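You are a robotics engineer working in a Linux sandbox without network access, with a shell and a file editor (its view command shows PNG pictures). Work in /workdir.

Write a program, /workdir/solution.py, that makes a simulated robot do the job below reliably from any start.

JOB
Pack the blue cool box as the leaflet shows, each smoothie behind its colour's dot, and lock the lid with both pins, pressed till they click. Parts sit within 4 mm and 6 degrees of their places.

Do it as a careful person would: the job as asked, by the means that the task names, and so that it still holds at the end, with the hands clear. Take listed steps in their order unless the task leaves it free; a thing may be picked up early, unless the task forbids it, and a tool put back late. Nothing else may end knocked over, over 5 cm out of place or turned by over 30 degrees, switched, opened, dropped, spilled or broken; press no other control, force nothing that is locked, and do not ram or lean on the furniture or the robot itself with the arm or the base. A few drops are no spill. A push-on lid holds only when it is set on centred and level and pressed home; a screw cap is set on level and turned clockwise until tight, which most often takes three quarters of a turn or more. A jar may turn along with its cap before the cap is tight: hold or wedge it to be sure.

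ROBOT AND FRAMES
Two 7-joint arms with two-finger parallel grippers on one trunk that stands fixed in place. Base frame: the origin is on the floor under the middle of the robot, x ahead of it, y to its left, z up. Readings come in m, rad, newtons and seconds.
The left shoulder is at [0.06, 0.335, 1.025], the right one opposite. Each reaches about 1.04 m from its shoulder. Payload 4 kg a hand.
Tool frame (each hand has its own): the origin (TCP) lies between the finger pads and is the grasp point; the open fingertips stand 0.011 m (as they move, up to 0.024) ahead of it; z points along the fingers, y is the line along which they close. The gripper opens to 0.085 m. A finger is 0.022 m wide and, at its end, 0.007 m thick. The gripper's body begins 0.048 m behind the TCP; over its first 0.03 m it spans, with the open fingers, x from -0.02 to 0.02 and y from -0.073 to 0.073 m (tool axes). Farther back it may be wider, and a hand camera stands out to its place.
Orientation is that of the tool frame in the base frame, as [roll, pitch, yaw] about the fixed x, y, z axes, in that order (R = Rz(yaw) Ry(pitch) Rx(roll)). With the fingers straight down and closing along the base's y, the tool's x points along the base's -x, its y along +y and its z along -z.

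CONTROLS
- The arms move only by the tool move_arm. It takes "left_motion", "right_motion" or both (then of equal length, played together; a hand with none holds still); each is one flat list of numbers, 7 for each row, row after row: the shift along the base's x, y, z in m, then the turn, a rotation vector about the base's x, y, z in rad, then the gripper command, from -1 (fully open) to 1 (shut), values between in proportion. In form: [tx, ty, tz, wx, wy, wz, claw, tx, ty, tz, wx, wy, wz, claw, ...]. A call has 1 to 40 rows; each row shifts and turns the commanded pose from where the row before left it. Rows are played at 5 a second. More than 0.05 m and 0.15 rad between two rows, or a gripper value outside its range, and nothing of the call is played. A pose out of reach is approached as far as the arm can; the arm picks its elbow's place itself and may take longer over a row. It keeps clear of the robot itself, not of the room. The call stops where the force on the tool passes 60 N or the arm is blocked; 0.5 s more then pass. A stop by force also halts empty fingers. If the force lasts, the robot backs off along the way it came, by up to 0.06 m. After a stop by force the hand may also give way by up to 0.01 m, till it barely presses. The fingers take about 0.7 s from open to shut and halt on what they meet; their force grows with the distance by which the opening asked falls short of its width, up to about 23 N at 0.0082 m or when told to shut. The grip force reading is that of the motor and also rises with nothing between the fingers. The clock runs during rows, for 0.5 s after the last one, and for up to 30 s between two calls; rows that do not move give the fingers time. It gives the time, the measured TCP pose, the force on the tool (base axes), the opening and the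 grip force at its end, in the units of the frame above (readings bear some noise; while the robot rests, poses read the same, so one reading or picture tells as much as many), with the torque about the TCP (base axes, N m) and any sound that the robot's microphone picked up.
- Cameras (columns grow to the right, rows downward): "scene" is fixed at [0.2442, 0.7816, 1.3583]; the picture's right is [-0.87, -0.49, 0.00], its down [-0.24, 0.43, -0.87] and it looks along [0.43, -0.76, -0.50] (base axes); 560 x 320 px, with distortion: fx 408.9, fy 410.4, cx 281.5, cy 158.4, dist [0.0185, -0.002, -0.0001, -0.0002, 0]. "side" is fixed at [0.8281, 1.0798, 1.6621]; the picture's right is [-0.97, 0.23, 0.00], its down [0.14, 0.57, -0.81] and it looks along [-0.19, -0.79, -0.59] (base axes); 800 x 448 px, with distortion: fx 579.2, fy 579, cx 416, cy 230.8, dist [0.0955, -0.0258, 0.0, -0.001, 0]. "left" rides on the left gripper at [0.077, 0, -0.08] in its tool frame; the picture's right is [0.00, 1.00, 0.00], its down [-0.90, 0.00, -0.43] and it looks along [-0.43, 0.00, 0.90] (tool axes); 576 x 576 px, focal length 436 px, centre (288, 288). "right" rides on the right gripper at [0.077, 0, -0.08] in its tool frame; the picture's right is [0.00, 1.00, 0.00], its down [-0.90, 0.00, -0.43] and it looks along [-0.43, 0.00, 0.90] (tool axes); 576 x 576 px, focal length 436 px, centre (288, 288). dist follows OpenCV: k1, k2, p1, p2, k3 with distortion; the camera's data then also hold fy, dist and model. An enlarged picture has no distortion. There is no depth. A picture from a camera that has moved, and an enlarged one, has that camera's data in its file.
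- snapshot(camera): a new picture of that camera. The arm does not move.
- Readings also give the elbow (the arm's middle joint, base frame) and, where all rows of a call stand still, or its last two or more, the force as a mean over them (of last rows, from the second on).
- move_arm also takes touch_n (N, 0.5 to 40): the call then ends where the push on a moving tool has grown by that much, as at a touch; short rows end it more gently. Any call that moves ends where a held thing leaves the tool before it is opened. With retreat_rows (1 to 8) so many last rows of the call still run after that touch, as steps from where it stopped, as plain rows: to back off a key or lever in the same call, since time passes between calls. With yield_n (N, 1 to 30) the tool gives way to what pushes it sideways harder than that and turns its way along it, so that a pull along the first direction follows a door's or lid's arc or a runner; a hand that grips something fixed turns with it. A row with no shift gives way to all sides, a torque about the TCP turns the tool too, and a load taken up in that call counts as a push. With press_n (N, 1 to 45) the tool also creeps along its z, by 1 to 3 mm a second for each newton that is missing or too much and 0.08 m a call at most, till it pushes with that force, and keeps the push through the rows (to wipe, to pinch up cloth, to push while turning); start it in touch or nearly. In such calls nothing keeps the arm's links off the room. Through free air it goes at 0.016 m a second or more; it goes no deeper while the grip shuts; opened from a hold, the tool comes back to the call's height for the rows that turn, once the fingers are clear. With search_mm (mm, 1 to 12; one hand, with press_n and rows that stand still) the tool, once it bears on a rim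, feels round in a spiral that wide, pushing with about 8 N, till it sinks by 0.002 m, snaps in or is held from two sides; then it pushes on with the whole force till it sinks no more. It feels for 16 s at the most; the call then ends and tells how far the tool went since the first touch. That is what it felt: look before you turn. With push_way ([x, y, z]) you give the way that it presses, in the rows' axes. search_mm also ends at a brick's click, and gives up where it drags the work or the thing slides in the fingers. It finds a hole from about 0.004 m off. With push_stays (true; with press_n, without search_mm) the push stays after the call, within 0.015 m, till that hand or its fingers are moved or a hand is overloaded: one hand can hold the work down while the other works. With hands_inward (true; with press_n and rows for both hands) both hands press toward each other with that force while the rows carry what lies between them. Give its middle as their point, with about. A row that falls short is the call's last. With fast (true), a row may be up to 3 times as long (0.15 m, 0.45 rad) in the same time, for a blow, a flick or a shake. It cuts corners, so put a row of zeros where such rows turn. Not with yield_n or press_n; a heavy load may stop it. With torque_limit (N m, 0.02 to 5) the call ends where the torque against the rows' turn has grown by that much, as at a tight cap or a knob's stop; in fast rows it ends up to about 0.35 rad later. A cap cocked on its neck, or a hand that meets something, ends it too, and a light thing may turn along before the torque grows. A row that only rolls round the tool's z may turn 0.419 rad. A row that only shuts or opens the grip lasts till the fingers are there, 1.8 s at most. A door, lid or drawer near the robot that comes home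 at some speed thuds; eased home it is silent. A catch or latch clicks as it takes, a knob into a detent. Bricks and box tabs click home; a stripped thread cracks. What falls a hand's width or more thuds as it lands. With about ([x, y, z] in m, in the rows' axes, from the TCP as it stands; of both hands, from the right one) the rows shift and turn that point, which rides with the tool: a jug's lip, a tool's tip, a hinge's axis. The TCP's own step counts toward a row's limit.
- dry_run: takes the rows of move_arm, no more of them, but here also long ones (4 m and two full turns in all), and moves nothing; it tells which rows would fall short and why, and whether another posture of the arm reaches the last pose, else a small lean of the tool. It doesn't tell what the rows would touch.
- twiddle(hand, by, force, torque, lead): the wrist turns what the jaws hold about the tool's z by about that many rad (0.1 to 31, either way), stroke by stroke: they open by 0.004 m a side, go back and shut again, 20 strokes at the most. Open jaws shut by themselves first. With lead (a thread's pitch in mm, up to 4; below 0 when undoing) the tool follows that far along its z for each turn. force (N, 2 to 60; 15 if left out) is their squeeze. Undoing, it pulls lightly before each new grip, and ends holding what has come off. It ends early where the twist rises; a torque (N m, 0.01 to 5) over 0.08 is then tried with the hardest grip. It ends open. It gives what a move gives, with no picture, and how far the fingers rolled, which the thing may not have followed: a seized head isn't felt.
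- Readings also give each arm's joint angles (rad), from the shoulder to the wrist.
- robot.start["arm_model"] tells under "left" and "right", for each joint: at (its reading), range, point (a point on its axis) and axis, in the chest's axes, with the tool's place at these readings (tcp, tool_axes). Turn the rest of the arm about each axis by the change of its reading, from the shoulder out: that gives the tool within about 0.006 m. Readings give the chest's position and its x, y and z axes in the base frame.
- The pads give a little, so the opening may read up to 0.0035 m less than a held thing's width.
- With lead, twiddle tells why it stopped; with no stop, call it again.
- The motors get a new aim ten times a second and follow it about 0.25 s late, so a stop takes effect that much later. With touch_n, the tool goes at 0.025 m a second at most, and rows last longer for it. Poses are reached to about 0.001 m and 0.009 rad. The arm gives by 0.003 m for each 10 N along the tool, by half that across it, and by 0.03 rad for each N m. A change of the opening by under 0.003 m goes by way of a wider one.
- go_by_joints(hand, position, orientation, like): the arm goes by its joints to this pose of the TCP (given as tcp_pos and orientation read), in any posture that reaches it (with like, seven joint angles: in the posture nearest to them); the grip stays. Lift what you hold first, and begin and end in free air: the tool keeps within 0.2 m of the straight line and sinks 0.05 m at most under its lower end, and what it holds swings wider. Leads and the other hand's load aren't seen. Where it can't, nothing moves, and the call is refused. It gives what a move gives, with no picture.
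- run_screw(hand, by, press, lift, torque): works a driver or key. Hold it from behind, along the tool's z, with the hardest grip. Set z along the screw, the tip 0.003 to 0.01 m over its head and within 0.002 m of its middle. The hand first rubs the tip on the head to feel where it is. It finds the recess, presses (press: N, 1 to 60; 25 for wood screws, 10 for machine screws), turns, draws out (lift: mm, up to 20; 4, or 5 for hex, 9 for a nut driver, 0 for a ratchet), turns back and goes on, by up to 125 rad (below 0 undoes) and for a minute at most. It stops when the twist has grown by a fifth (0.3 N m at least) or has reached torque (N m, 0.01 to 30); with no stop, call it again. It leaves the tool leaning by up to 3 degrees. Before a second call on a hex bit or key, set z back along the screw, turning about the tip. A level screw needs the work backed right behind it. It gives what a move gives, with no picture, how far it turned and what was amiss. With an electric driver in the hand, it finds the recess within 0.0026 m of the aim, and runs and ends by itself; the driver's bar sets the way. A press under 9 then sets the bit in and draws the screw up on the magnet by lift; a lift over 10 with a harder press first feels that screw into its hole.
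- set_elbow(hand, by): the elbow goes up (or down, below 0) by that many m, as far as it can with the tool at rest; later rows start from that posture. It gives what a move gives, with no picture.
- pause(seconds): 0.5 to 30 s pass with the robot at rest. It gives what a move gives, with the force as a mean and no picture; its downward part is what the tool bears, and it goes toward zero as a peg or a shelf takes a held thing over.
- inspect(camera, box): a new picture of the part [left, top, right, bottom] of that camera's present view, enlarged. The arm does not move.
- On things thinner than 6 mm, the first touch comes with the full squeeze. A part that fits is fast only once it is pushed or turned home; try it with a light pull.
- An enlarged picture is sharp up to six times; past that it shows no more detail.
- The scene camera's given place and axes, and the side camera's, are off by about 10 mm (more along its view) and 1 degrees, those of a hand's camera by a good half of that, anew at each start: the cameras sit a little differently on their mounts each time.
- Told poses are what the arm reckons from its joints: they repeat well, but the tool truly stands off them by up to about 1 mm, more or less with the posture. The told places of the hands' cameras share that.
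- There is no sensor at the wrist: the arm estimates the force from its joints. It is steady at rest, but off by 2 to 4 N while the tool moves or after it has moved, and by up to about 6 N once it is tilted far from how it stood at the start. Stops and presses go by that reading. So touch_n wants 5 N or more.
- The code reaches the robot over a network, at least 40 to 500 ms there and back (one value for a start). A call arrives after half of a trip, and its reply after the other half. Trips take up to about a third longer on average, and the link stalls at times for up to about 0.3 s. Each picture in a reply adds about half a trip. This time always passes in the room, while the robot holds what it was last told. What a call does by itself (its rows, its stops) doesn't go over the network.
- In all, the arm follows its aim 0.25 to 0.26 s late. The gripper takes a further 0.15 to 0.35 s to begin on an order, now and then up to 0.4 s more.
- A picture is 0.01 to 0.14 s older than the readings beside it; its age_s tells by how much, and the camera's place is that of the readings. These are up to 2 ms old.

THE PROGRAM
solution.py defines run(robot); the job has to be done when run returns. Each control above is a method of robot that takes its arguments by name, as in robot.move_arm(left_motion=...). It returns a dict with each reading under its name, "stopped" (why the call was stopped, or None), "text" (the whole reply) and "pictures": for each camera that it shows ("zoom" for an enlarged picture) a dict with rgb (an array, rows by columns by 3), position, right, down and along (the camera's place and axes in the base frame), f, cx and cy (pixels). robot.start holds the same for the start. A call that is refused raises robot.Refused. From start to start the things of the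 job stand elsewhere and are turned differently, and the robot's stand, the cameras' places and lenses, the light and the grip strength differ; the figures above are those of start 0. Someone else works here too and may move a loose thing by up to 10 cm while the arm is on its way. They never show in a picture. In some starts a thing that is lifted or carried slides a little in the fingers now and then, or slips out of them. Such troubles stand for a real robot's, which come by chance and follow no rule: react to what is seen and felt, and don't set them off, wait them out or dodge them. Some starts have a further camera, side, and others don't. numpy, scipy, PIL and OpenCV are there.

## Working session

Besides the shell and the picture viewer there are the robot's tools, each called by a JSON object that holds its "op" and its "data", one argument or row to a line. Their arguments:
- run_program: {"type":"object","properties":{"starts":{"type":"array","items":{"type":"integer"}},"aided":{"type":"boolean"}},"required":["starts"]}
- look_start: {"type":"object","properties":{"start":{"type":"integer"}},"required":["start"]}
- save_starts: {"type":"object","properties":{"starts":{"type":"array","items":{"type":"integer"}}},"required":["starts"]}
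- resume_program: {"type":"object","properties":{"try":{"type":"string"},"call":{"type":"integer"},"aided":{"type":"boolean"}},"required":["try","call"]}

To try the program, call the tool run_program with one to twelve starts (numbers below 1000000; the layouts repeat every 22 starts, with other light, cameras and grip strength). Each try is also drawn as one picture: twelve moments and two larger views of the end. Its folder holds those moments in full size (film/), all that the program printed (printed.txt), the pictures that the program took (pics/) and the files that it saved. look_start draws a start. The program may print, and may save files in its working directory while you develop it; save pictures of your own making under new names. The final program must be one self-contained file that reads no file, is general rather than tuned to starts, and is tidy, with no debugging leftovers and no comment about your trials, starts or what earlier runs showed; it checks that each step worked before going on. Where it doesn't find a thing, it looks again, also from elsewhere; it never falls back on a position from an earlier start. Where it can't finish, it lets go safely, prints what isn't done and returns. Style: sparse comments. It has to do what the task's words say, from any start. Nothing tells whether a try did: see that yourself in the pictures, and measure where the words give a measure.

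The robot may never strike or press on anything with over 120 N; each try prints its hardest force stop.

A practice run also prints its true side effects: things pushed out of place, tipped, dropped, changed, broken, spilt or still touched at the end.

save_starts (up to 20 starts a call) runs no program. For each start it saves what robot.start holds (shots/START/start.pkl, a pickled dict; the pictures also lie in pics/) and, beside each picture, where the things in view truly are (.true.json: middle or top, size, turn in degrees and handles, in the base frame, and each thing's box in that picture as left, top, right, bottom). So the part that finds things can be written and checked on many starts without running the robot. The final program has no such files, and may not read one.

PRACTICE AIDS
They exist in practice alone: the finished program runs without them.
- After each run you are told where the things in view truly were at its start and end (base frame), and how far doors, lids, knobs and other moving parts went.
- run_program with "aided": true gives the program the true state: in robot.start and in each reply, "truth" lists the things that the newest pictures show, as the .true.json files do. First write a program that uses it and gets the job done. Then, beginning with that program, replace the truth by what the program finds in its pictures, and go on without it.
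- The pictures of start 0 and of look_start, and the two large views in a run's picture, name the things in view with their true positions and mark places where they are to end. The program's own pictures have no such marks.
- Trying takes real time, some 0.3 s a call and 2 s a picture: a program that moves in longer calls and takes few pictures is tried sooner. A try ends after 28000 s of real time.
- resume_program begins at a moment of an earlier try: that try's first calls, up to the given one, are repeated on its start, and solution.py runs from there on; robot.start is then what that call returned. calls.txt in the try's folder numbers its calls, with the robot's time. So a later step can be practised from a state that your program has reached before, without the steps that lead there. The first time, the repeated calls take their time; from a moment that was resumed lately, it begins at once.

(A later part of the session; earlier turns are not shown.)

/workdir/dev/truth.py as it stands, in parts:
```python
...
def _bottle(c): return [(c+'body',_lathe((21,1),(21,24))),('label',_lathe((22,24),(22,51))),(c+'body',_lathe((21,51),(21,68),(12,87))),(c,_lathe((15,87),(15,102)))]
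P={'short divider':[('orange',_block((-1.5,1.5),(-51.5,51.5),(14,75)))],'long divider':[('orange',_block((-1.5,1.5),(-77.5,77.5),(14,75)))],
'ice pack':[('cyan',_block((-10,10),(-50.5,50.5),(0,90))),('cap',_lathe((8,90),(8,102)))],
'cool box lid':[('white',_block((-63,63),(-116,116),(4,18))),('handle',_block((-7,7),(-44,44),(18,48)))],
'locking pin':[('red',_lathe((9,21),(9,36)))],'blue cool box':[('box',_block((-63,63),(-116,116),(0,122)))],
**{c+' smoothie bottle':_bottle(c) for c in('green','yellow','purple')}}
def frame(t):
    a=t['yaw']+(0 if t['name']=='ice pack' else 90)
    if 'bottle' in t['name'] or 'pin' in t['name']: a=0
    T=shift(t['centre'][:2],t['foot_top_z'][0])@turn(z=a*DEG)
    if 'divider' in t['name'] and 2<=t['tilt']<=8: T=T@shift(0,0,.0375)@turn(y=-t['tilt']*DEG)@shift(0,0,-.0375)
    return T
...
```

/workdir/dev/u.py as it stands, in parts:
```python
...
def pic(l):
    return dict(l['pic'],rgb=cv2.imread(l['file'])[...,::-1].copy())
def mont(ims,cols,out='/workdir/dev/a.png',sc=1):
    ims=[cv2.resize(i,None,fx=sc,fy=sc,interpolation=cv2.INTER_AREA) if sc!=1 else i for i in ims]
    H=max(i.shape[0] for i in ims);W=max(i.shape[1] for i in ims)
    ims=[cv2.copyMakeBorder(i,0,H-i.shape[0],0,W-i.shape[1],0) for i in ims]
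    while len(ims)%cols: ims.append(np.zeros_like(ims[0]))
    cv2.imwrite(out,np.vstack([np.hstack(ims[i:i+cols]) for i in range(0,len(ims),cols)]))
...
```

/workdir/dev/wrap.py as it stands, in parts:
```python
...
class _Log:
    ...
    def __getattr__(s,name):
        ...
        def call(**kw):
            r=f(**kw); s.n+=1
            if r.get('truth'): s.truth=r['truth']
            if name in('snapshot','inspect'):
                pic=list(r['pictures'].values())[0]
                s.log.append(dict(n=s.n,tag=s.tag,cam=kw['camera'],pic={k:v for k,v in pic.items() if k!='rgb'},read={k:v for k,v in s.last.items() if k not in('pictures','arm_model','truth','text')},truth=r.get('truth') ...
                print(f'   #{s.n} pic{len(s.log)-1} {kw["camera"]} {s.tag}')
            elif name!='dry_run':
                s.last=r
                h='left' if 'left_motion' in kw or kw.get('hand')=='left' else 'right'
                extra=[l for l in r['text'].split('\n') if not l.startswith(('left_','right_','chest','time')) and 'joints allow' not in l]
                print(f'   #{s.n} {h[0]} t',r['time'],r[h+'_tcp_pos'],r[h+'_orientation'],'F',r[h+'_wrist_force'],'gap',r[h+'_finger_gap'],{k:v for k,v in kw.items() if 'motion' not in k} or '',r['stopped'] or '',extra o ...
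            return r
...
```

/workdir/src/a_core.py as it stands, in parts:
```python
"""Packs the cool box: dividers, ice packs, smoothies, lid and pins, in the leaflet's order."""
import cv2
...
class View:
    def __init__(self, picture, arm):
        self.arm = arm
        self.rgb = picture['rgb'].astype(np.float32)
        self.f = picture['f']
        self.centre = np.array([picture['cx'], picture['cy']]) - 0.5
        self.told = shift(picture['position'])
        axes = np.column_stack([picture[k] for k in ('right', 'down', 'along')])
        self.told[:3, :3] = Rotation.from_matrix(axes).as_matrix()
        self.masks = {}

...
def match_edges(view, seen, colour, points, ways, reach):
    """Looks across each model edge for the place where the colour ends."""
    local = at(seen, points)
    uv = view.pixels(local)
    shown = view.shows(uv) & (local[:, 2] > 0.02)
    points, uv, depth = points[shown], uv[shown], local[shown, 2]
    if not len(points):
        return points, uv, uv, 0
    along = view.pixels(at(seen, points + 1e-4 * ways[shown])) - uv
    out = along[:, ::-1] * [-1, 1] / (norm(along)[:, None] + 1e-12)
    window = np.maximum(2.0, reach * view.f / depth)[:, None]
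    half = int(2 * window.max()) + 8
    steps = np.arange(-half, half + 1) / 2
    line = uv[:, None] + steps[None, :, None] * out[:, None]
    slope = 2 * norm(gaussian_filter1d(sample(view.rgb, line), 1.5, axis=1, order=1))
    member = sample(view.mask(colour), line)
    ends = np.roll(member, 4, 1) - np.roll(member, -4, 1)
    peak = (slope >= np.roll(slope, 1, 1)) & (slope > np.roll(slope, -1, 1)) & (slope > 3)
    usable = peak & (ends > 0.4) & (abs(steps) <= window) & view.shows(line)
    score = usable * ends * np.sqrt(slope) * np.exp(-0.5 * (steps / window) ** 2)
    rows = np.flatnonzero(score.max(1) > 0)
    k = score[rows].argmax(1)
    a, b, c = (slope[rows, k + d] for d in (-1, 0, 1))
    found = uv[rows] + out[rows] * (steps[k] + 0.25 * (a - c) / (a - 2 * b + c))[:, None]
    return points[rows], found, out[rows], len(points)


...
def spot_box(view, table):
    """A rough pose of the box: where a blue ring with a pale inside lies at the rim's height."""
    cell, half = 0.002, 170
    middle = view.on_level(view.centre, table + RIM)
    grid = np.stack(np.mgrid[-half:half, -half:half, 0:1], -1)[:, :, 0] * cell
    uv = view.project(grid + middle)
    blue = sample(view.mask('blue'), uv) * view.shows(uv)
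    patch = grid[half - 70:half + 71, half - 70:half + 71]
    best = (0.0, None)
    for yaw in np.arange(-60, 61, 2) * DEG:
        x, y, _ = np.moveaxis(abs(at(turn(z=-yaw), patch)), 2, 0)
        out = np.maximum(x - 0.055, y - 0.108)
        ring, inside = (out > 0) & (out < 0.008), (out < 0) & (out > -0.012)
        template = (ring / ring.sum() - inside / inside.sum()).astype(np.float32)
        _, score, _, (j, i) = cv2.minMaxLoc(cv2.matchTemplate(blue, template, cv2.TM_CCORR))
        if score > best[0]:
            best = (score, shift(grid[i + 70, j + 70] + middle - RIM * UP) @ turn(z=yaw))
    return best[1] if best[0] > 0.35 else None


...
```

View /workdir/dev/a.png

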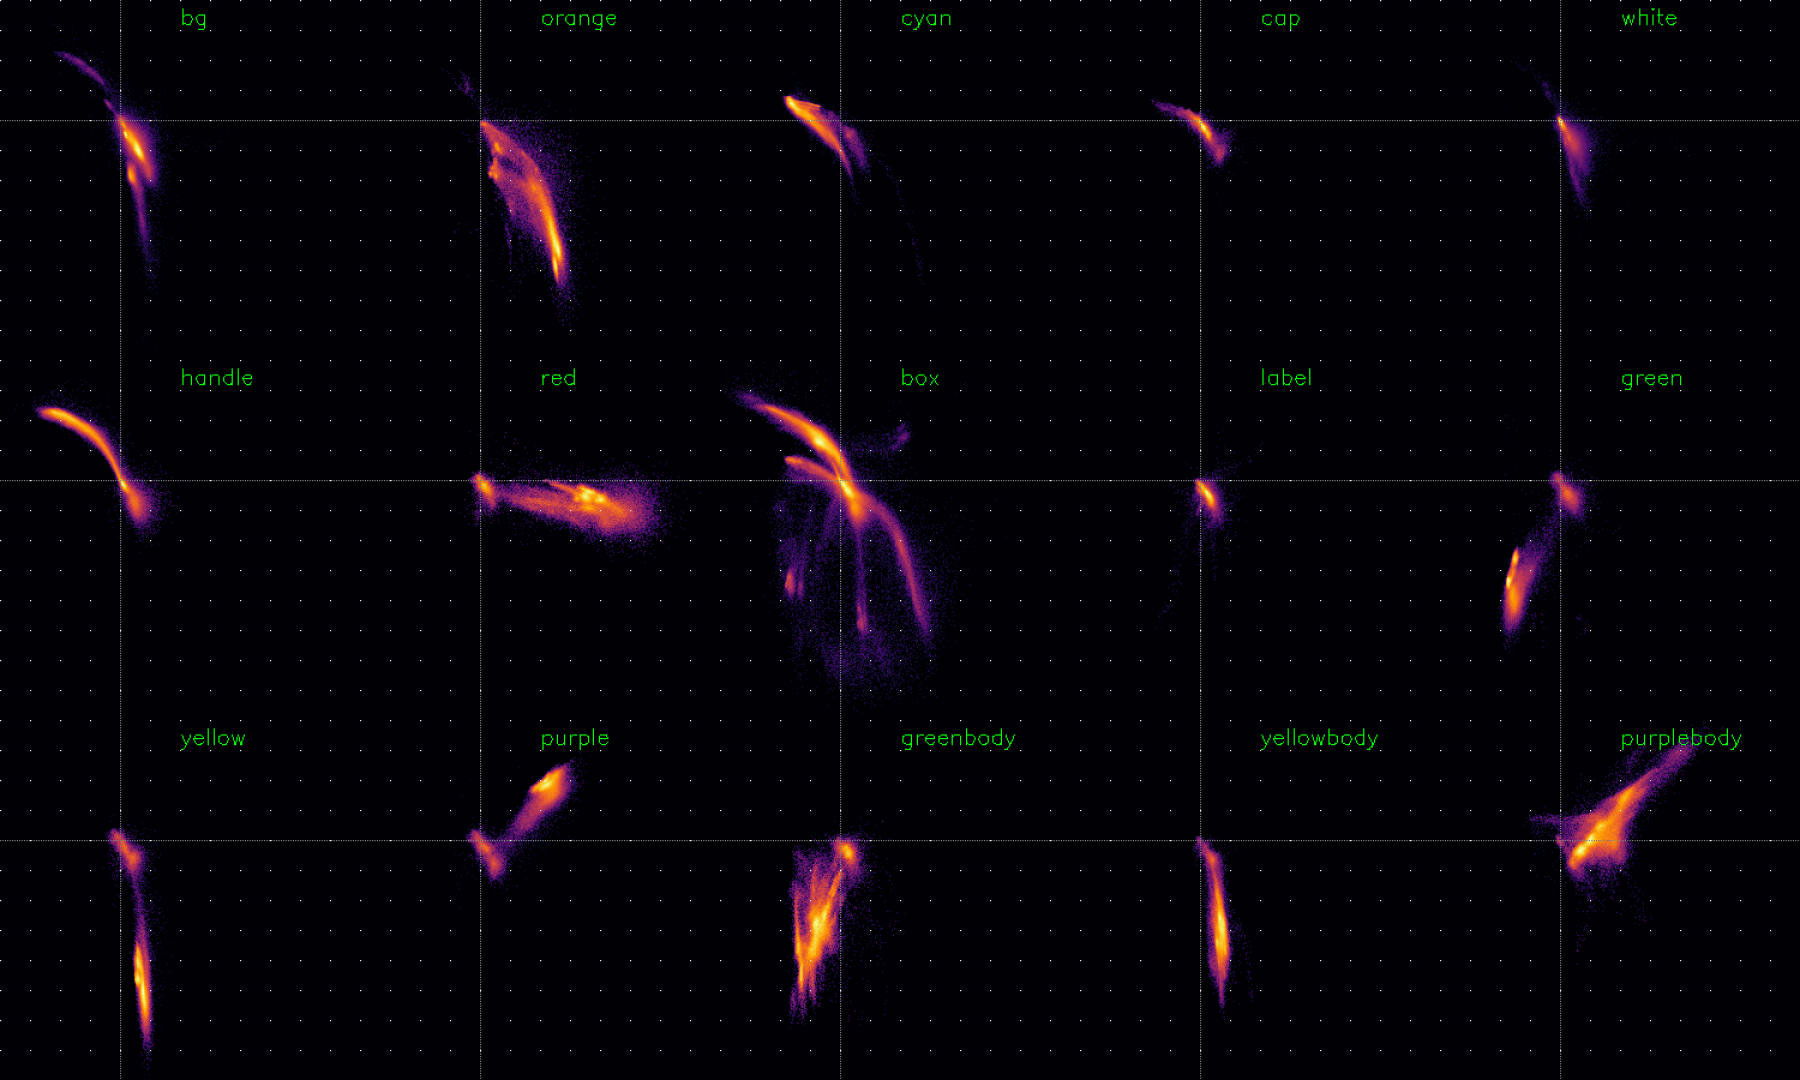

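```bash
cd /workdir && mkdir -p old && cp src/a_core.py old/a_core.py && rm src/a_core.py && cat > src/a_geometry.py <<'E'
"""Packs the cool box: dividers, ice packs, smoothies, lid and pins, in the leaflet's order.

One hand works while the other watches. Poses are 4 x 4 matrices in metres; shapes are given in mm.
"""
from collections import namedtuple
from itertools import product

import cv2
import numpy as np
from scipy.ndimage import gaussian_filter1d
from scipy.spatial.transform import Rotation

MM = 0.001
DEG = np.pi / 180
UP = np.array([0.0, 0.0, 1.0])

FULL_GAP = 0.085
HAND_LENGTH = 0.31
WRIST_REACH = 0.722
USUAL_TABLE = 0.74

# The box's frame: origin under its middle, x from the dotted side to the back, y along it.
RIM = 0.1215
FLOOR = 0.012
LUG = 0.074
CELL = 0.053
POCKET = 0.0938


class Trouble(Exception):
    pass


# Geometry

def shift(*p):
    T = np.eye(4)
    T[:3, 3] = np.hstack(p)
    return T


def turn(x=0.0, y=0.0, z=0.0):
    T = np.eye(4)
    T[:3, :3] = cv2.Rodrigues(np.array([x, y, z], float))[0]
    return T


def frame(x, y, z):
    T = np.eye(4)
    T[:3, :3] = Rotation.from_matrix(np.column_stack([x, y, z])).as_matrix()
    return T


def about(point, T):
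    return shift(point) @ T @ shift(-np.asarray(point))


def raised(T, height):
    return shift(0, 0, height) @ T


def inv(T):
    out = np.eye(4)
    out[:3, :3] = T[:3, :3].T
    out[:3, 3] = -T[:3, 3] @ T[:3, :3]
    return out


def at(T, points=(0, 0, 0)):
    return np.asarray(points, float) @ T[:3, :3].T + T[:3, 3]


def heading(T):
    return np.arctan2(-T[0, 1], T[1, 1])


def tilt(T):
    return np.arccos(np.clip(T[2, 2], -1, 1))


def rotvec(T):
    return Rotation.from_matrix(T[:3, :3]).as_rotvec()


def norm(v):
    return np.linalg.norm(v, axis=-1)


def unit(v):
    return v / (np.linalg.norm(v, axis=-1, keepdims=True) + 1e-12)


def swing(a, b):
    """The least rotation vector that takes direction a to direction b."""
    axis = np.cross(a, b)
    return unit(axis) * np.arctan2(norm(axis), a @ b)


def ramp(x, low, high):
    return np.clip((x - low) / (high - low), 0, 1)


def block(*spans):
    return np.array(list(product(*(s if np.ndim(s) else (-s, s) for s in spans)))) * MM


def lathe(*profile):
    angles = np.arange(32) * np.pi / 16
    return np.array([[r * np.cos(a), r * np.sin(a), z] for r, z in profile for a in angles]) * MM


def solids(*shapes):
    """Each shape's bounding block, as the matrix that maps the cube from -1 to 1 onto it."""
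    return np.array([shift((s.min(0) + s.max(0)) / 2) @ np.diag([*np.ptp(s, axis=0) / 2, 1]) for s in shapes])


def heights(bodies):
    half = abs(bodies[:, 2, :3]).sum(1)
    return (bodies[:, 2, 3] - half).min(), (bodies[:, 2, 3] + half).max()


def clearance(ours, theirs):
    """The room between two sets of solids, below zero where they overlap."""
    a, b = np.broadcast_arrays(ours.swapaxes(1, 2)[:, None, :, :3], theirs.swapaxes(1, 2)[None, :, :, :3])
    a, b = a.reshape(-1, 4, 3), b.reshape(-1, 4, 3)
    edges = np.concatenate([a[:, :3], b[:, :3]], 1)
    crossed = np.cross(unit(a[:, :3, None]), unit(b[:, None, :3])).reshape(-1, 9, 3)
    axes = unit(np.concatenate([edges, crossed + 1e-6], 1))
    apart = abs(axes @ (b[:, 3] - a[:, 3])[:, :, None])[..., 0] - abs(axes @ edges.swapaxes(1, 2)).sum(2)
    return apart.max(1).min()


def within(points, bodies, margin):
    inside = np.zeros(len(points), bool)
    for body in bodies:
        inside |= np.all(abs(at(np.linalg.inv(body), points)) < 1 + margin / norm(body[:3, :3].T), 1)
    return inside


def hidden(eye, points, bodies):
    back = np.linalg.inv(bodies)[:, :3].swapaxes(1, 2)
    start = (np.r_[eye, 1] @ back)[:, None]
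    way = (points - eye) @ back[:, :3] + 1e-12
    enter = ((-np.sign(way) - start) / way).max(2)
    leave = ((np.sign(way) - start) / way).min(2)
    return ((enter < leave) & (enter < 1) & (leave > 0)).any(0)


def strokes(corners, spacing):
    """Points along a closed line, and the way it runs at each."""
    sides = np.roll(corners, -1, 0) - corners
    ends = np.cumsum(norm(sides))
    along = np.arange(spacing / 2, ends[-1], spacing)
    k = np.searchsorted(ends, along)
    ways = unit(sides[k])
    return corners[k] + sides[k] + ways * (along - ends[k])[:, None], ways


def tool(yaw, lean=0.0):
    """Fingers down with the camera on the side that yaw points to; the tips lean that way (degrees)."""
    return turn(z=yaw * DEG) @ turn(x=np.pi) @ turn(y=lean * DEG)


def fingertips(gap):
    return 0.0245 - 0.0135 * (gap / FULL_GAP) ** 2.5


def hand(gap):
    half, tip = gap / 2 / MM, fingertips(gap) / MM
    shapes = [block(20, 57 + 0.38 * half, (-100, -48)), block((-55, 40), 42, (-310, -85)),
              block((40, 98), 14, (-125, -84)), block((40, 80), 46, (-170, -140))]
    for s in (-1, 1):
        shapes += [block(11, (s * half, s * (half + 7)), (tip - 6, tip)),
                   block(11, (s * half, s * (half + 12)), (tip - 38, tip - 6)),
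                   block(16, (s * half, s * (half + 30)), (-50, tip - 38))]
    return solids(*shapes)
E
cat > src/b_parts.py <<'E'


# The parts. A part's frame has its origin under its middle and y along its length.

Grip = namedtuple('Grip', 'pose width opening cost')


def grips(point, width, depth, yaws, leans, cost=0.0, room=14, axes=np.eye(4)):
    """Ways to take a part round a point of it, which the fingertips pass by depth."""
    back = shift(0, 0, depth * MM - fingertips(width * MM))
    return [Grip(shift(np.array(point) * MM) @ axes @ tool(yaw, lean) @ back, width * MM,
                 min((width + room) * MM, FULL_GAP), cost + 0.002 * abs(abs(lean) - abs(leans[0])))
            for yaw in yaws for lean in leans]


def border_grips(half, height, thickness):
    """Ways to take a slab by its faces at its sides, corners and foot."""
    found = []
    for way in range(30, 331, 30):
        y, z = np.sign(np.round([np.sin(way * DEG), np.cos(way * DEG)], 3))
        point = (0, y * (half - 13), height / 2 + z * (height / 2 - 13))
        found += grips(point, thickness, 7, [-90], [way], 1.0) + grips(point, thickness, 7, [90], [-way], 1.0)
    return found


class Kind:
    """A sort of part: convex coloured pieces, stacked along z, and the ways to take it."""

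    def __init__(self, name, colour, middle, pieces, ways, is_round=False, stand=None):
        self.name, self.colour, self.pieces, self.grips = name, colour, pieces, ways
        self.is_round, self.stand = is_round, stand
        self.middle = middle * MM * UP
        self.corners = np.vstack([corners for _, corners in pieces])
        self.solids = solids(*(corners for _, corners in pieces))
        self.radius = max(norm(corners - self.middle).max() for c, corners in pieces if c == colour)
        self.turns = [turn(z=a * DEG) for a in range(0, 360, 30 if is_round else 180)]

    def layers(self, eye):
        return sorted(self.pieces, key=lambda p: max(p[1][:, 2].min() - eye[2], eye[2] - p[1][:, 2].max()))

    def edges(self, eye):
        """The outline seen from the eye, as colour, points and ways; the colour lies to the left."""
        camera = inv(shift(eye) @ turn(*swing(UP, self.middle - eye + 1e-9)))

        def flat(points):
            local = at(camera, points)
            return (local[:, :2] / local[:, 2:]).astype(np.float32)

        hulls = [(colour, corners[cv2.convexHull(flat(corners), clockwise=True, returnPoints=False).ravel()])
                 for colour, corners in self.layers(eye)]
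        for k, (colour, hull) in enumerate(hulls):
            if colour:
                points, ways = strokes(hull, min(0.004, self.radius / 14))
                beside = points - eye + 0.0008 * unit(np.cross(points - eye, ways))
                free = np.ones(len(points), bool)
                for j, (other, cover) in enumerate(hulls):
                    if j < k or j > k and other == colour:
                        free &= (beside @ np.cross(cover - eye, np.roll(cover, -1, 0) - cover).T > 0).any(1)
                yield colour, points[free], ways[free]


def divider(name, half, slots, bridge, holds):
    cuts = [-half, *(slot + side for slot in slots for side in (-2.2, 2.2)), half]
    pieces = [('orange', block(1.5, cuts[k:k + 2], bridge if k % 2 else (0, 75))) for k in range(len(cuts) - 1)]
    ways = border_grips(half, 75, 3)
    for y in (0, -holds, holds):
        ways += grips((0, y, 62), 3, 7, [90, -90], [0, 12, -12, 25, -25], 0.01 * abs(y), 13)
    for y, face in product((-25, -14, 14, 25) if len(slots) == 1 else (-42, 0, 42), (-90, 90)):
        ways += grips((0, y, 37.5), 75, 4, [90, -90], [0, 15, -15], 2.0, axes=turn(y=face * DEG))
    return Kind(name, 'orange', 37.5, pieces, ways, stand=solids(block(8, half + 15, (0, 14))))


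def smoothie(colour):
    pieces = [(colour, lathe((21, 1), (21, 24))), (None, lathe((22, 24), (22, 51))),
              (colour, lathe((21, 51), (21, 68), (12, 87))), (colour, lathe((15, 87), (15, 102)))]
    ways = grips((0, 0, 95), 30, 12.5, AROUND, [12, 0, 24, 36], room=15)
    ways += grips((0, 0, 40), 44, 13, AROUND, [90, -90, 65, -65, 115, -115], 1.0, 16)
    return Kind(f'{colour} smoothie', colour, 68, pieces, ways, is_round=True)


def ice_pack():
    pieces = [('cyan', block(10, 50.5, (0, 90))), ('white', lathe((8, 90), (8, 102)))]
    ways = border_grips(50.5, 90, 20) + grips((0, 0, 102.5), 16, 8, [0, 180], [90, -90], 1.0)
    for x, lean in product((-2, 2), (0, 6, -6, 14, -14)):
        ways += grips((x, 0, 91.5 + 0.18 * abs(lean)), 16, 0, [0, 180], [lean], 0.02 * abs(lean))
    return Kind('ice pack', 'cyan', 70, pieces, ways)


def lid():
    pieces = [('white', block(62.8, 115.8, (4, 18))), ('blue', block(7, 44, (38, 48)))]
    ways = grips((0, 0, 43), 14, 11, [-90, 90], [0, 15, -15], room=21)
    for s in (-1, 1):
        pieces += [('white', block((s * 62.8, s * 85), 16, (4, 13.5))),
                   ('blue', block(7, (s * 32, s * 44), (18, 38)))]
        for y in (-45, 45):
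            ways += grips((s * 50, y, 9), 18, 10, [90, -90], [0, 30, -30], 2.0, axes=turn(y=s * 90 * DEG))
    return Kind('lid', 'blue', 43, pieces, ways)


def pin():
    pieces = [('red', lathe((3, 0), (4, 2), (4, 21))), ('red', lathe((9, 21), (9, 34.5), (7.5, 36)))]
    ways = grips((0, 0, 30), 18, 6, AROUND, [12, 0, 24, 36], room=16)
    ways += grips((0, 0, 8), 8, 5, AROUND, [103, -103, 90, -90, 118, -118], 1.0, 18)
    return Kind('pin', 'red', 28, pieces, ways, is_round=True, stand=solids(block(9, 9, (0, 14))))


AROUND = range(0, 360, 30)
SHORT = divider('short divider', 51.5, [0], (0, 37.5), 22)
LONG = divider('long divider', 77.5, [-26.5, 26.5], (37.5, 75), 53)
SMOOTHIES = [smoothie(colour) for colour in ('green', 'yellow', 'purple')]
ICE, LID, PIN = ice_pack(), lid(), pin()

BOX = solids(*(shape for s in (-1, 1) for shape in (block((s * 52.5, s * 62.6), 115.4, (0, 121.5)),
                                                    block(62.6, (s * 105, s * 115.4), (0, 121.5)),
                                                    block((s * 62.6, s * 85), 16, (104, 121.5)))))


def rim_edges(eye):
    def border(x, y, middle=0.0):
        return strokes(np.array([[x, -y, 0], [x, y, 0], [-x, y, 0], [-x, -y, 0]]) + [middle, 0, RIM], 0.005)

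    points, ways = border(0.0551, 0.1081)
    yield 'blue', points, -ways
    for middle, x, y in ((0, 0.0626, 0.1154), (-0.0738, 0.0112, 0.016), (0.0738, 0.0112, 0.016)):
        points, ways = border(x, y, middle)
        joined = (abs(abs(points[:, 0]) - 0.0626) < 1e-4) & (abs(points[:, 1]) < 0.0161)
        far = (np.cross(ways, UP) * (eye - points)).sum(1) < 0
        yield 'blue', points[far & ~joined], ways[far & ~joined]


class Part:
    def __init__(self, kind, pose):
        self.kind, self.pose = kind, pose

    @property
    def middle(self):
        return at(self.pose, self.kind.middle)

    @property
    def corners(self):
        return at(self.pose, self.kind.corners)

    @property
    def solids(self):
        return self.pose @ self.kind.solids
E
cat > src/c_vision.py <<'E'


# Vision. Colours are told by the logs of red and blue over green, and of green over white.

COLOURS = {
    'blue': lambda r, b, light: ramp(b - np.maximum(r, 0), 0.04, 0.16),
    'cyan': lambda r, b, light: (ramp(r, 0.0, -0.08) * ramp(r + 0.6 * b, -0.06, -0.13)
                                 * ramp(r + b, -0.5, -0.4) * ramp(b, 0.33, 0.25) * ramp(r + b, -0.05, -0.12)),
    'green': lambda r, b, light: ramp(r, 0.0, -0.08) * ramp(r + b, -0.33, -0.48),
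    'yellow': lambda r, b, light: ramp(b, -0.42, -0.62) * ramp(r, 0.0, 0.08) * ramp(r, 0.38, 0.28),
    'orange': lambda r, b, light: ramp(r, 0.28, 0.42) * ramp(b + 0.45 * r, -0.03, -0.15),
    'red': lambda r, b, light: ramp(r, 0.35, 0.6) * ramp(b + 0.45 * r, -0.15, -0.03) * ramp(b - 0.15 * r, 0.1, 0.0),
    'purple': lambda r, b, light: ramp(r + b, 0.1, 0.28) * ramp(r, 0.08, 0.18) * ramp(b - 0.35 * r, -0.28, -0.16),
    'white': lambda r, b, light: ramp(np.hypot(r, b), 0.17, 0.09) * ramp(light, -1.1, -0.7),
}


class View:
    def __init__(self, picture, arm, hands):
        self.arm, self.hands = arm, hands
        self.rgb = picture['rgb'].astype(np.float32)
        self.f = picture['f']
        self.centre = np.array([picture['cx'], picture['cy']]) - 0.5
        self.told = shift(picture['position']) @ frame(picture['right'], picture['down'], picture['along'])
        self.masks = {}

    @property
    def pose(self):
        return self.told @ self.arm.mount

    def mask(self, colour):
        if colour not in self.masks:
            balanced = cv2.GaussianBlur(self.rgb, (0, 0), 0.8) / self.arm.white
            r, g, b = np.moveaxis(np.log(balanced + 0.024), 2, 0)
            self.masks[colour] = COLOURS[colour](r - g, b - g, g).astype(np.float32)
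        return self.masks[colour]

    def pixels(self, points):
        return points[..., :2] / np.maximum(points[..., 2:], 0.005) * self.f + self.centre

    def project(self, points):
        return self.pixels(at(inv(self.pose), points))

    def shows(self, uv):
        return np.all((uv > 3) & (uv < np.array(self.rgb.shape[1::-1]) - 4), -1)

    def values(self, image, points):
        """The image's values at the points, zero where they are out of the picture."""
        uv = self.project(points)
        shown = self.shows(uv)
        values = np.zeros(shown.shape + image.shape[2:], np.float32)
        u, v = np.round(uv[shown]).astype(int).T
        values[shown] = image[v, u]
        return values


def sample(image, uv):
    uv = uv.astype(np.float32)
    return cv2.remap(image, uv[..., 0], uv[..., 1], cv2.INTER_LINEAR, borderMode=cv2.BORDER_REPLICATE)


def match_edges(view, seen, covers, colour, points, ways, reach):
    """Looks across each model edge for the place where the colour ends."""
    local = at(seen, points)
    uv = view.pixels(local)
    shown = view.shows(uv) & (local[:, 2] > 0.02)
    shown &= ~hidden(at(view.pose), at(view.pose, local), np.vstack([view.hands, *covers]))
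    points, uv, depth = points[shown], uv[shown], local[shown, 2]
    if not len(points):
        return points, uv, uv, 0
    out = unit(view.pixels(at(seen, points + 1e-4 * ways[shown])) - uv)[:, ::-1] * [-1, 1]
    window = np.maximum(2.0, reach * view.f / depth)[:, None]
    blur = max(1.0, view.f / 1200)
    apart = int(4 * blur)
    half = int(2 * window.max()) + 2 * apart
    steps = np.arange(-half, half + 1) / 2
    line = uv[:, None] + steps[None, :, None] * out[:, None]
    slope = 2 * blur * norm(gaussian_filter1d(sample(view.rgb, line), 1.5 * blur, axis=1, order=1))
    member = sample(view.mask(colour), line)
    ends = np.roll(member, apart, 1) - np.roll(member, -apart, 1)
    peak = (slope >= np.roll(slope, 1, 1)) & (slope > np.roll(slope, -1, 1)) & (slope > 3)
    usable = peak & (ends > 0.4) & (abs(steps) <= window) & view.shows(line)
    score = usable * ends * np.sqrt(slope) * np.exp(-0.5 * (steps / window) ** 2)
    rows = np.flatnonzero(score.max(1) > 0)
    k = score[rows].argmax(1)
    a, b, c = (slope[rows, k + d] for d in (-1, 0, 1))
    found = uv[rows] + out[rows] * (steps[k] + 0.25 * (a - c) / (a - 2 * b + c))[:, None]
    return points[rows], found, out[rows], len(points)


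def fit(terms, spread, reach):
    """Fits small pose changes so that model edges lie on picture edges that are at most reach away.

    A term is (view, edges, covers, seen); seen maps the changes to the model's pose in the camera's
    frame. spread gives each change's likely size, in mm and degrees. Returns the changes and, for
    each term, how many of its edge points agree and how many are in sight.
    """
    spread = np.array(spread) * np.repeat([MM, DEG], 3)
    free = np.flatnonzero(spread)
    x = np.zeros(len(free))

    def changes(x):
        full = np.zeros(spread.size)
        full[free] = x
        return [shift(v[:3]) @ turn(*v[3:]) for v in full.reshape(spread.shape) * spread]

    def errors(x):
        moved = changes(x)
        return np.concatenate([((view.pixels(at(seen(*moved), points)) - found) * out).sum(1)
                               for (view, _, _, seen), (points, found, out) in zip(terms, matches)])

    for window in np.geomspace(reach, 0.0012, 3 + int(reach / 0.004)):
        matches, shown, scale = [], [], []
        for view, edges, covers, seen in terms:
            T = seen(*changes(x))
            *lists, counts = zip(*(match_edges(view, T, covers, *edge, window) for edge in edges(at(inv(T)))))
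            matches.append([np.vstack(values) for values in lists])
            shown.append(sum(counts))
            scale.append(np.maximum(0.6, 0.3 * window * view.f / at(T, matches[-1][0])[:, 2]))
        scale = np.concatenate(scale)
        error = errors(x)
        J = np.column_stack([(errors(x + 0.01 * e) - error) / 0.01 for e in np.eye(len(x))])
        for _ in range(5):
            weighted = J.T / (scale ** 2 + error ** 2) / 4
            x = x - np.linalg.solve(weighted @ J + np.eye(len(x)), weighted @ error + x)
            error = errors(x)
    owner = np.repeat(range(len(terms)), [len(points) for points, _, _ in matches])
    return changes(x), np.bincount(owner[abs(error) < 2.5 * scale], minlength=len(terms)), np.array(shown)


Guess = namedtuple('Guess', 'edges pose pivot spread covers')


def track(views, guesses, reach):
    """Better poses for the guesses, in the first view's terms, and the share of each outline that is seen."""
    def seen(v, g):
        back, pivot = inv(views[v].pose), guesses[g].pivot
        local = inv(pivot) @ guesses[g].pose
        return lambda *change: back @ change[v] @ pivot @ change[len(views) + g] @ local

    slack = [0] + [0.5 if view.arm is views[0].arm else 1.5 for view in views[1:]]
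    terms = [(view, guess.edges, guess.covers, seen(v, g))
             for g, guess in enumerate(guesses) for v, view in enumerate(views)]
    changes, *counts = fit(terms, [[s, s, s, 0, 0, 0] for s in slack] + [g.spread for g in guesses], reach)
    agree, shown = np.reshape(counts, (2, len(guesses), -1)).sum(2)
    return [(g.pivot @ change @ inv(g.pivot) @ g.pose, share)
            for g, change, share in zip(guesses, changes[len(views):], agree / np.maximum(shown, 15))]


def refine(views, part, spread, reach, covers=()):
    """Tracks one part; spread is taken round its middle, along its heading, length and the vertical."""
    pivot = shift(part.middle) @ turn(z=heading(part.pose))
    pose, share = track(views, [Guess(part.kind.edges, part.pose, pivot, spread, covers)], reach)[0]
    return Part(part.kind, pose), share


def box_guess(box, play):
    return Guess(rim_edges, box, raised(box, RIM), [play, play, 0.5, 0, 0, play / 3], ())


def spot_box(view, table):
    """A rough pose of the box: where a blue ring with a pale inside lies at the rim's height."""
    eye, ahead = at(view.pose), view.pose[:3, 2]
    middle = eye + ahead * (table + RIM - eye[2]) / ahead[2]
    grid = np.stack(np.mgrid[-170:170, -170:170, 0:1], -1)[:, :, 0] * 0.002
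    blue = view.values(view.mask('blue'), grid + middle)
    best, pose = 0.35, None
    for yaw in np.arange(-80, 81, 2) * DEG:
        x, y, _ = np.moveaxis(abs(at(turn(z=-yaw), grid[100:241, 100:241])), 2, 0)
        out = np.maximum(x - 0.055, y - 0.108)
        ring, inside = (out > 0) & (out < 0.008), (out < 0) & (out > -0.012)
        template = (ring / ring.sum() - inside / inside.sum()).astype(np.float32)
        _, score, _, (j, i) = cv2.minMaxLoc(cv2.matchTemplate(blue, template, cv2.TM_CCORR))
        if score > best:
            best, pose = score, shift(grid[i + 70, j + 70] + middle - RIM * UP) @ turn(z=yaw)
    return pose


def calibrate(arm, sightings, play):
    """Fits the camera's seat on the hand to views of the box; a sighting is a rough pose and its views.

    Returns the box's pose in the last sighting, or None where the views don't agree.
    """
    def seen(view, box, k):
        return lambda mount, level, *change: inv(view.told @ mount) @ level @ box @ change[k]

    terms = [(view, rim_edges, (), seen(view, box, k)) for k, (box, views) in enumerate(sightings) for view in views]
    spread = [[5, 5, 5, 0.7, 0.7, 0.7], [0, 0, play, 0, 0, 0]] + [[play, play, 0, 0, 0, play / 3]] * len(sightings)
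    (mount, level, *change), agree, shown = fit(terms, spread, 0.02)
    if np.any(agree < 0.4 * shown):
        return None
    arm.mount = mount
    box, views = sightings[-1]
    box = level @ box @ change[-1]
    liner = at(box, strokes(block(53.8, 106.7, [RIM / MM])[[0, 1, 3, 2]], 0.004)[0])
    whites = np.vstack([view.values(view.rgb, liner) for view in views])
    arm.white = np.median(whites[whites.any(1)], 0)
    return box


def likeness(kind, view, spots, turns):
    """How well the kind's shape, in each of the turns, matches its colour round each of the spots."""
    middle = spots.mean(0)
    half, cell = 24, kind.radius / 19
    size = half + int(norm(spots - middle).max() / cell * 1.2) + 2
    centre = view.project(middle)
    pitch = cell * view.f / at(inv(view.pose), middle)[2]
    grid = np.stack(np.meshgrid(*[np.arange(-size, size + 1)] * 2), -1)
    patch = sample(cv2.GaussianBlur(view.mask(kind.colour), (0, 0), pitch / 3), centre + grid * pitch)
    places = (view.project(spots)[None] - centre) / pitch + size - half
    scores = []
    for R in turns:
        seen = inv(view.pose) @ shift(middle) @ R @ shift(-kind.middle)
        shape = np.zeros((6 * half + 3,) * 2, np.float32)
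        for colour, corners in kind.layers(at(inv(seen)))[::-1]:
            uv = 3 * ((view.pixels(at(seen, corners)) - centre) / pitch + half) + 1.5
            cv2.fillConvexPoly(shape, cv2.convexHull(uv.astype(np.int32)), float(colour == kind.colour))
        halo = cv2.dilate(shape, np.ones((13, 13), np.uint8)) - shape
        template = shape / max(shape.sum(), 1) - halo / max(halo.sum(), 1)
        template = 9 * cv2.resize(template, (2 * half + 1,) * 2, interpolation=cv2.INTER_AREA)
        scores.append(sample(cv2.matchTemplate(patch, template, cv2.TM_CCORR), places)[0])
    return np.array(scores)


def rough_poses(kind, views, centre, known, fallen):
    """Likely poses of the kind round a place on the table, upright or fallen, outside the known solids."""
    across = np.arange(-0.24, 0.24, 0.005 if fallen else 0.003)
    levels = np.arange(0, 0.17, 0.006) if fallen else [kind.middle[2] + 0.006]
    spots = np.stack(np.meshgrid(across, across, levels), -1).reshape(-1, 3) + centre
    hits = sum(view.values(cv2.dilate(view.mask(kind.colour), np.ones((7, 7))), spots) > 0.7 for view in views)
    spots, hits = spots[hits >= 2], hits[hits >= 2]
    new = ~within(spots, known, 0.006)
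    spots, hits = spots[new], hits[new]
    if fallen:
        turns = [turn(z=yaw * DEG) @ turn(y=tip * DEG) for yaw in range(0, 360, 12) for tip in range(10, 180, 20)]
    else:
        turns = [turn(z=yaw * DEG) for yaw in range(0, 1 if kind.is_round else 180, 4)]
    groups = np.unique(np.floor(spots / 0.06), axis=0, return_inverse=True)[1].ravel()
    found = []
    for group in np.argsort(-np.bincount(groups, hits - 1.9))[:10 if fallen else 30]:
        near = spots[groups == group]
        scores = np.mean([likeness(kind, view, near, turns) for view in views], 0)
        for k in np.argsort(-scores.max(1))[:3 if fallen else 1]:
            found.append((scores[k].max(), shift(near[scores[k].argmax()]) @ turns[k] @ shift(-kind.middle)))
    return [pose for score, pose in sorted(found, key=lambda f: -f[0])[:8] if score > 0.25]


def straightened(part):
    """Takes a slight tilt for none, and gives a round part's free turn a level y axis."""
    kind, axis = part.kind, part.pose[:3, 2]
    if tilt(part.pose) < (8 if kind.is_round else 2) * DEG:
        R = turn(z=0 if kind.is_round else heading(part.pose))
    elif kind.is_round:
        R = turn(z=np.arctan2(axis[1], axis[0])) @ turn(y=tilt(part.pose))
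    else:
        return part
    return Part(kind, shift(part.middle) @ R @ shift(-kind.middle))


def find_parts(kinds, views, centre, known, fallen):
    """The parts of these kinds that the views show round a place on the table, the surest first."""
    found = []
    for kind in kinds:
        poses = rough_poses(kind, views, centre, known, fallen)
        if fallen and kind in (SHORT, LONG):
            poses += [pose @ about(kind.middle, turn(x=np.pi)) for pose in poses]
        for pose in poses:
            covers = [known] if fallen or kind.stand is None else [known, pose @ kind.stand]
            tip = 12 if fallen else 1 if kind.is_round else 4
            found.append(refine(views, Part(kind, pose), [8, 8, 8, tip, tip, 8], 0.008, covers))
    parts = []
    for part, share in sorted(found, key=lambda f: -f[1]):
        if share > 0.45 and not any(within(part.middle[None], other.solids, 0.012)[0]
                                    for other in parts if other.kind.colour == part.kind.colour):
            parts.append(straightened(part))
    return parts
E
cat > src/d_arm.py <<'E'


# The arms

class Arm:
    def __init__(self, robot, name):
        self.robot, self.name = robot, name
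        self.side = 1 if name == 'left' else -1
        self.shoulder = np.array([0.06, 0.33 * self.side, 1.025])
        self.reply = robot.start
        self.claw = -1.0
        self.other = None
        self.held = None
        self.mount = np.eye(4)
        self.white = np.array([190.0, 170.0, 148.0], np.float32)
        self.first = View(robot.start['pictures'][name], self, None)
        self.camera = inv(self.pose) @ self.first.told

    def read(self, key):
        return np.array(self.reply[f'{self.name}_{key}'], float)

    @property
    def pose(self):
        T = shift(self.read('tcp_pos'))
        T[:3, :3] = Rotation.from_euler('xyz', self.read('orientation')).as_matrix()
        return T

    @property
    def gap(self):
        return float(np.clip(self.read('finger_gap'), 0, FULL_GAP))

    @property
    def solids(self):
        return self.pose @ hand(self.gap)

    @property
    def load(self):
        """The held part where it is now; held keeps it in the tool's frame."""
        return Part(self.held.kind, self.pose @ self.held.pose)

    def stretch(self, T):
        return at(T, [0, 0, -HAND_LENGTH]) - self.shoulder

    def strain(self, *poses):
        """How awkward the first pose is; endless if any is out of reach."""
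        if not all(0.28 < norm(self.stretch(T)) < WRIST_REACH for T in poses):
            return np.inf
        T = poses[0]
        return 1 + T[2, 2] + 0.2 * (1 - T[:3, 0] @ unit(self.stretch(T) + [1, 0, 0]))

    def drawn_in(self, T, spare=0.0):
        """The pose, shifted level toward the shoulder as far as it takes to reach it."""
        x, y, z = self.stretch(T)
        excess = np.hypot(x, y) - np.sqrt(max((WRIST_REACH - spare) ** 2 - z ** 2, 0))
        return shift(-max(excess, 0) * unit(np.array([x, y, 0]))) @ T

    def rows(self, goals, step, long_way=None):
        """Rows through the goals; on the way to the goal numbered long_way, the hand rolls the far way round."""
        rows, here = [], self.pose
        for index, goal in enumerate(goals):
            tip = swing(here[:3, 2], goal[:3, 2])
            roll = heading(inv(turn(*tip) @ here) @ goal)
            if index == long_way:
                roll -= np.copysign(2 * np.pi, roll)
            way = at(goal) - at(here)
            n = int(max(norm(way) / step, np.hypot(roll, norm(tip)) / 0.14)) + 1
            turns = [turn(*(tip * k / n)) @ turn(*(here[:3, 2] * roll * k / n)) for k in range(n + 1)]
            rows += [np.r_[way / n, rotvec(b @ inv(a))] for a, b in zip(turns, turns[1:])]
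            here = goal
        return rows

    def motion(self, rows):
        return {f'{self.name}_motion': [float(v) for row in rows for v in (*row, self.claw)]}

    def can_play(self, rows):
        while len(rows) > 40:
            pairs = zip(rows[::2], rows[1::2] + [np.zeros(6)])
            rows = [np.r_[a[:3] + b[:3], rotvec(turn(*b[3:]) @ turn(*a[3:]))] for a, b in pairs]
        return 'fall short' not in self.robot.dry_run(**self.motion(rows))['text']

    def play(self, rows, **options):
        """False if the rows were stopped or fell short."""
        for k in range(0, len(rows), 40):
            self.reply = self.robot.move_arm(**self.motion(rows[k:k + 40]), **options)
            if self.held and (self.gap < 0.0012 or 'left the tool' in self.reply['text']):
                name, self.held = self.held.kind.name, None
                raise Trouble(f'the {name} slipped out of the {self.name} hand')
            if self.reply['stopped'] or 'out of reach' in self.reply['text']:
                return False
        return True

    def move(self, *goals, step=0.03, **options):
        return self.play(self.rows(goals, step), **options)

    def travel(self, goal, level, step=0.04):
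        """Goes up to the level, across and down to the goal; False if the arm can't."""
        here = self.pose
        goals = [self.drawn_in(raised(T, max(0, level - T[2, 3]))) for T in (here, goal)] + [goal]
        for long_way in (None, 1):
            rows = self.rows(goals, step, long_way)
            if self.can_play(rows):
                return self.play(rows)
        return False

    def grip(self, gap):
        self.claw = 1 - 2 * min(gap, FULL_GAP) / FULL_GAP
        self.play([np.zeros(6)] * 2)

    def let_go(self):
        self.held = None
        self.grip(self.gap + 0.008)

    def look(self, points=None):
        """A picture, enlarged to the given points if there are any."""
        hands = np.vstack([self.solids, self.other.solids])
        if points is None:
            return View(self.robot.snapshot(camera=self.name)['pictures'][self.name], self, hands)
        uv = self.first.pixels(at(inv(self.pose @ self.camera @ self.mount), points))
        size = len(self.first.rgb)
        half = int(np.clip(np.ptp(uv, axis=0).max() / 2 + 15, size / 12, size / 2))
        u, v = np.clip((uv.min(0) + uv.max(0)) / 2, half, size - half).astype(int).tolist()
        reply = self.robot.inspect(camera=self.name, box=[u - half, v - half, u + half, v + half])
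        return View(reply['pictures']['zoom'], self, hands)

    def aimed(self, point, distance, facing):
        """The tool pose, turned like facing, whose camera has the point in the middle of its picture."""
        return shift(point - at(facing @ self.camera, distance * UP)) @ facing
E
cat > dev/env.py <<'E'
import sys,glob,pickle,time; sys.path.insert(0,'/workdir/dev')
from u import *
for f in sorted(glob.glob('/workdir/src/*.py')): exec(compile(open(f).read(),f,'exec'))
np.set_printoptions(suppress=True,linewidth=200)
class FakeArm:
    def __init__(s,name): s.name=name; s.mount=np.eye(4); s.white=np.array([190,170,148],np.float32)
def arms(notes):
    A={n:FakeArm(n) for n in('left','right')}
    for n in notes:
        if n[0]=='cal': A[n[1]].mount=n[2]; A[n[1]].box=n[3]
        if n[0]=='white': A[n[1]].white=n[2]
    return A
def tcp(l,n=None):
    n=n or l['cam']; T=shift(l['read'][n+'_tcp_pos']); T[:3,:3]=Rotation.from_euler('xyz',l['read'][n+'_orientation']).as_matrix(); return T
def V(l,A): return View(pic(l),A[l['cam']],np.vstack([tcp(l,n)@hand(min(.085,max(0,l['read'][n+'_finger_gap']))) for n in A]))
def rect(v,o,u,w,ur,wr,sc=5,grid=10):
    U,V=np.meshgrid(np.arange(ur[0],ur[1],1/sc),np.arange(wr[1],wr[0],-1/sc))
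    P=np.array(o)+(U[...,None]*u+V[...,None]*w)/1000
    uv=v.project(P).astype(np.float32)
    im=cv2.remap((255*(v.rgb[...,::-1]/255.)**.7).astype(np.uint8),uv[...,0],uv[...,1],cv2.INTER_CUBIC)
    for a in range(-200,200,grid):
        c=int(round((a-ur[0])*sc)); r=int(round((wr[1]-a)*sc))
        cv2.putText(im,str(a),(c-8,12),0,.35,(0,255,255)); cv2.putText(im,str(a),(0,r+3),0,.35,(0,255,255))
        for b in range(-200,200,grid): cv2.circle(im,(c,int(round((wr[1]-b)*sc))),1,(255,0,0),-1)
    return im
def overlay(v,items,sc=1,covers=(),txt=''):
    im=cv2.resize((255*(v.rgb[...,::-1]/255)**.8).astype(np.uint8),None,fx=sc,fy=sc,interpolation=cv2.INTER_CUBIC)
    def dots(uv,c):
        for p in uv[v.shows(uv)]: cv2.circle(im,tuple(np.round(((p+.5)*sc-.5)*16).astype(int).tolist()),18,c,-1,cv2.LINE_AA,4)
    for T,edges in items:
        seen=inv(v.pose)@T
        for col,P,W in edges(at(inv(seen))):
            ok=~hidden(at(v.pose),at(T,P),np.vstack([v.hands,*covers]))
            dots(v.pixels(at(seen,P[ok])),(255,0,255)); m=match_edges(v,seen,covers,col,P,W,.0012); dots(v.pixels(at(seen,m[0])),(0,255,0))
    cv2.putText(im,txt,(4,20),0,.7,(0,255,255),2)
    return im
KINDS={'short divider':SHORT,'long divider':LONG,'ice pack':ICE,'cool box lid':LID,'locking pin':PIN,**{k.name+' bottle':k for k in SMOOTHIES}}
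BYNAME={k.name:k for k in KINDS.values()}
def tframe(t):
    a=t['yaw']+(0 if t['name']=='ice pack' else 90)
    if 'bottle' in t['name'] or 'pin' in t['name']: a=0
    T=shift(t['centre'][:2],t['foot_top_z'][0])@turn(z=a*DEG)
    if 'divider' in t['name'] and 2<=t['tilt']<=8: T=T@shift(0,0,.0375)@turn(y=-t['tilt']*DEG)@shift(0,0,-.0375)
    return T
def centre_of(p): return at(p.pose,(p.kind.corners.min(0)+p.kind.corners.max(0))/2-(.002*UP if p.kind is LID else 0))
def err(p,truth):
    c=[t for t in truth if KINDS.get(t['name']) is p.kind]
    if not c: return 'no truth'
    t=min(c,key=lambda t:norm(t['centre']-centre_of(p)))
    return f"err {np.round((centre_of(p)-t['centre'])*1000,1)} tilt {tilt(p.pose)/DEG:.1f}/{t['tilt']}"+('' if p.kind.is_round else f" dyaw {((heading(p.pose)-heading(tframe(t)))/DEG+90)%180-90:.1f}")
E
cd dev && cat > t7.py <<'E'
from env import *
s=int(sys.argv[1]); log,notes=load(f'007_start{s}'); A=arms(notes); D=pickle.load(open('white.pkl','rb'))
for n in A: A[n].white=D[s][n]
ims=[]
for i in map(int,sys.argv[2:]):
    l=log[i]; v=V(l,A); items=[(tframe(t),KINDS[t['name']].edges) for t in l['truth'] if t['name'] in KINDS]
    ims.append(overlay(v,items,covers=[A['left'].box@BOX],txt=f"{i} {l['tag']}"))
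    m=np.zeros_like(v.rgb)
    for c,col in dict(blue=(255,0,0),cyan=(0,255,0),green=(0,200,0),yellow=(0,255,255),orange=(0,128,255),red=(0,0,255),purple=(255,0,200),white=(200,200,200)).items(): m+=v.mask(c)[...,None]*np.float32(col)
    ims.append(np.clip(m,0,255).astype(np.uint8))
mont(ims,4,sc=.8)
print([(i,l['tag'][:12]) for i,l in enumerate(log)])
E
python3 t7.py 2 0 8 14 15 16 17 29 31
```

```text
[(0, 'surveyR'), (1, 'far0'), (2, 'far'), (3, 'far'), (4, 'lug'), (5, 'near'), (6, 'near'), (7, 'near'), (8, 'surveyL'), (9, 'obsL'), (10, 'near'), (11, 'near'), (12, 'near'), (13, 'obsR'), (14, 'hover short '), (15, 'held'), (16, 'watch'), (17, 'after'), (18, 'after'), (19, 'hover short '), (20, 'held'), (21, 'watch'), (22, 'after'), (23, 'after'), (24, 'hover long d'), (25, 'held'), (26, 'watch'), (27, 'after'), (28, 'after'), (29, 'hover ice pa'), (30, 'held'), (31, 'watch'), (32, 'after'), (33, 'after'), (34, 'hover ice pa'), (35, 'held'), (36, 'watch'), (37, 'after'), (38, 'after'), (39, 'surveyR'), (40, 'hover green '), (41, 'held'), (42, 'watch'), (43, 'after'), (44, 'hover green '), (45, 'held'), (46, 'watch'), (47, 'after'), (48, 'hover yellow'), (49, 'held'), (50, 'watch'), (51, 'after'), (52, 'hover yellow'), (53, 'held'), (54, 'watch'), (55, 'after'), (56, 'hover purple'), (57, 'held'), (58, 'watch'), (59, 'after'), (60, 'hover purple'), (61, 'held'), (62, 'watch'), (63, 'after'), (64, 'surveyL'), (65, 'lidhover'), (66, 'lid2'), (67, 'hover cool b'), (68, 'held'), (69, 'watch'), (70, 'after'), (71, 'after'), (72, 'hover lockin'), (73, 'held'), (74, 'watch'), (75, 'after'), (76, 'after'), (77, 'pinned'), (78, 'hover lockin'), (79, 'held'), (80, 'watch'), (81, 'after'), (82, 'after'), (83, 'pinned')]
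```

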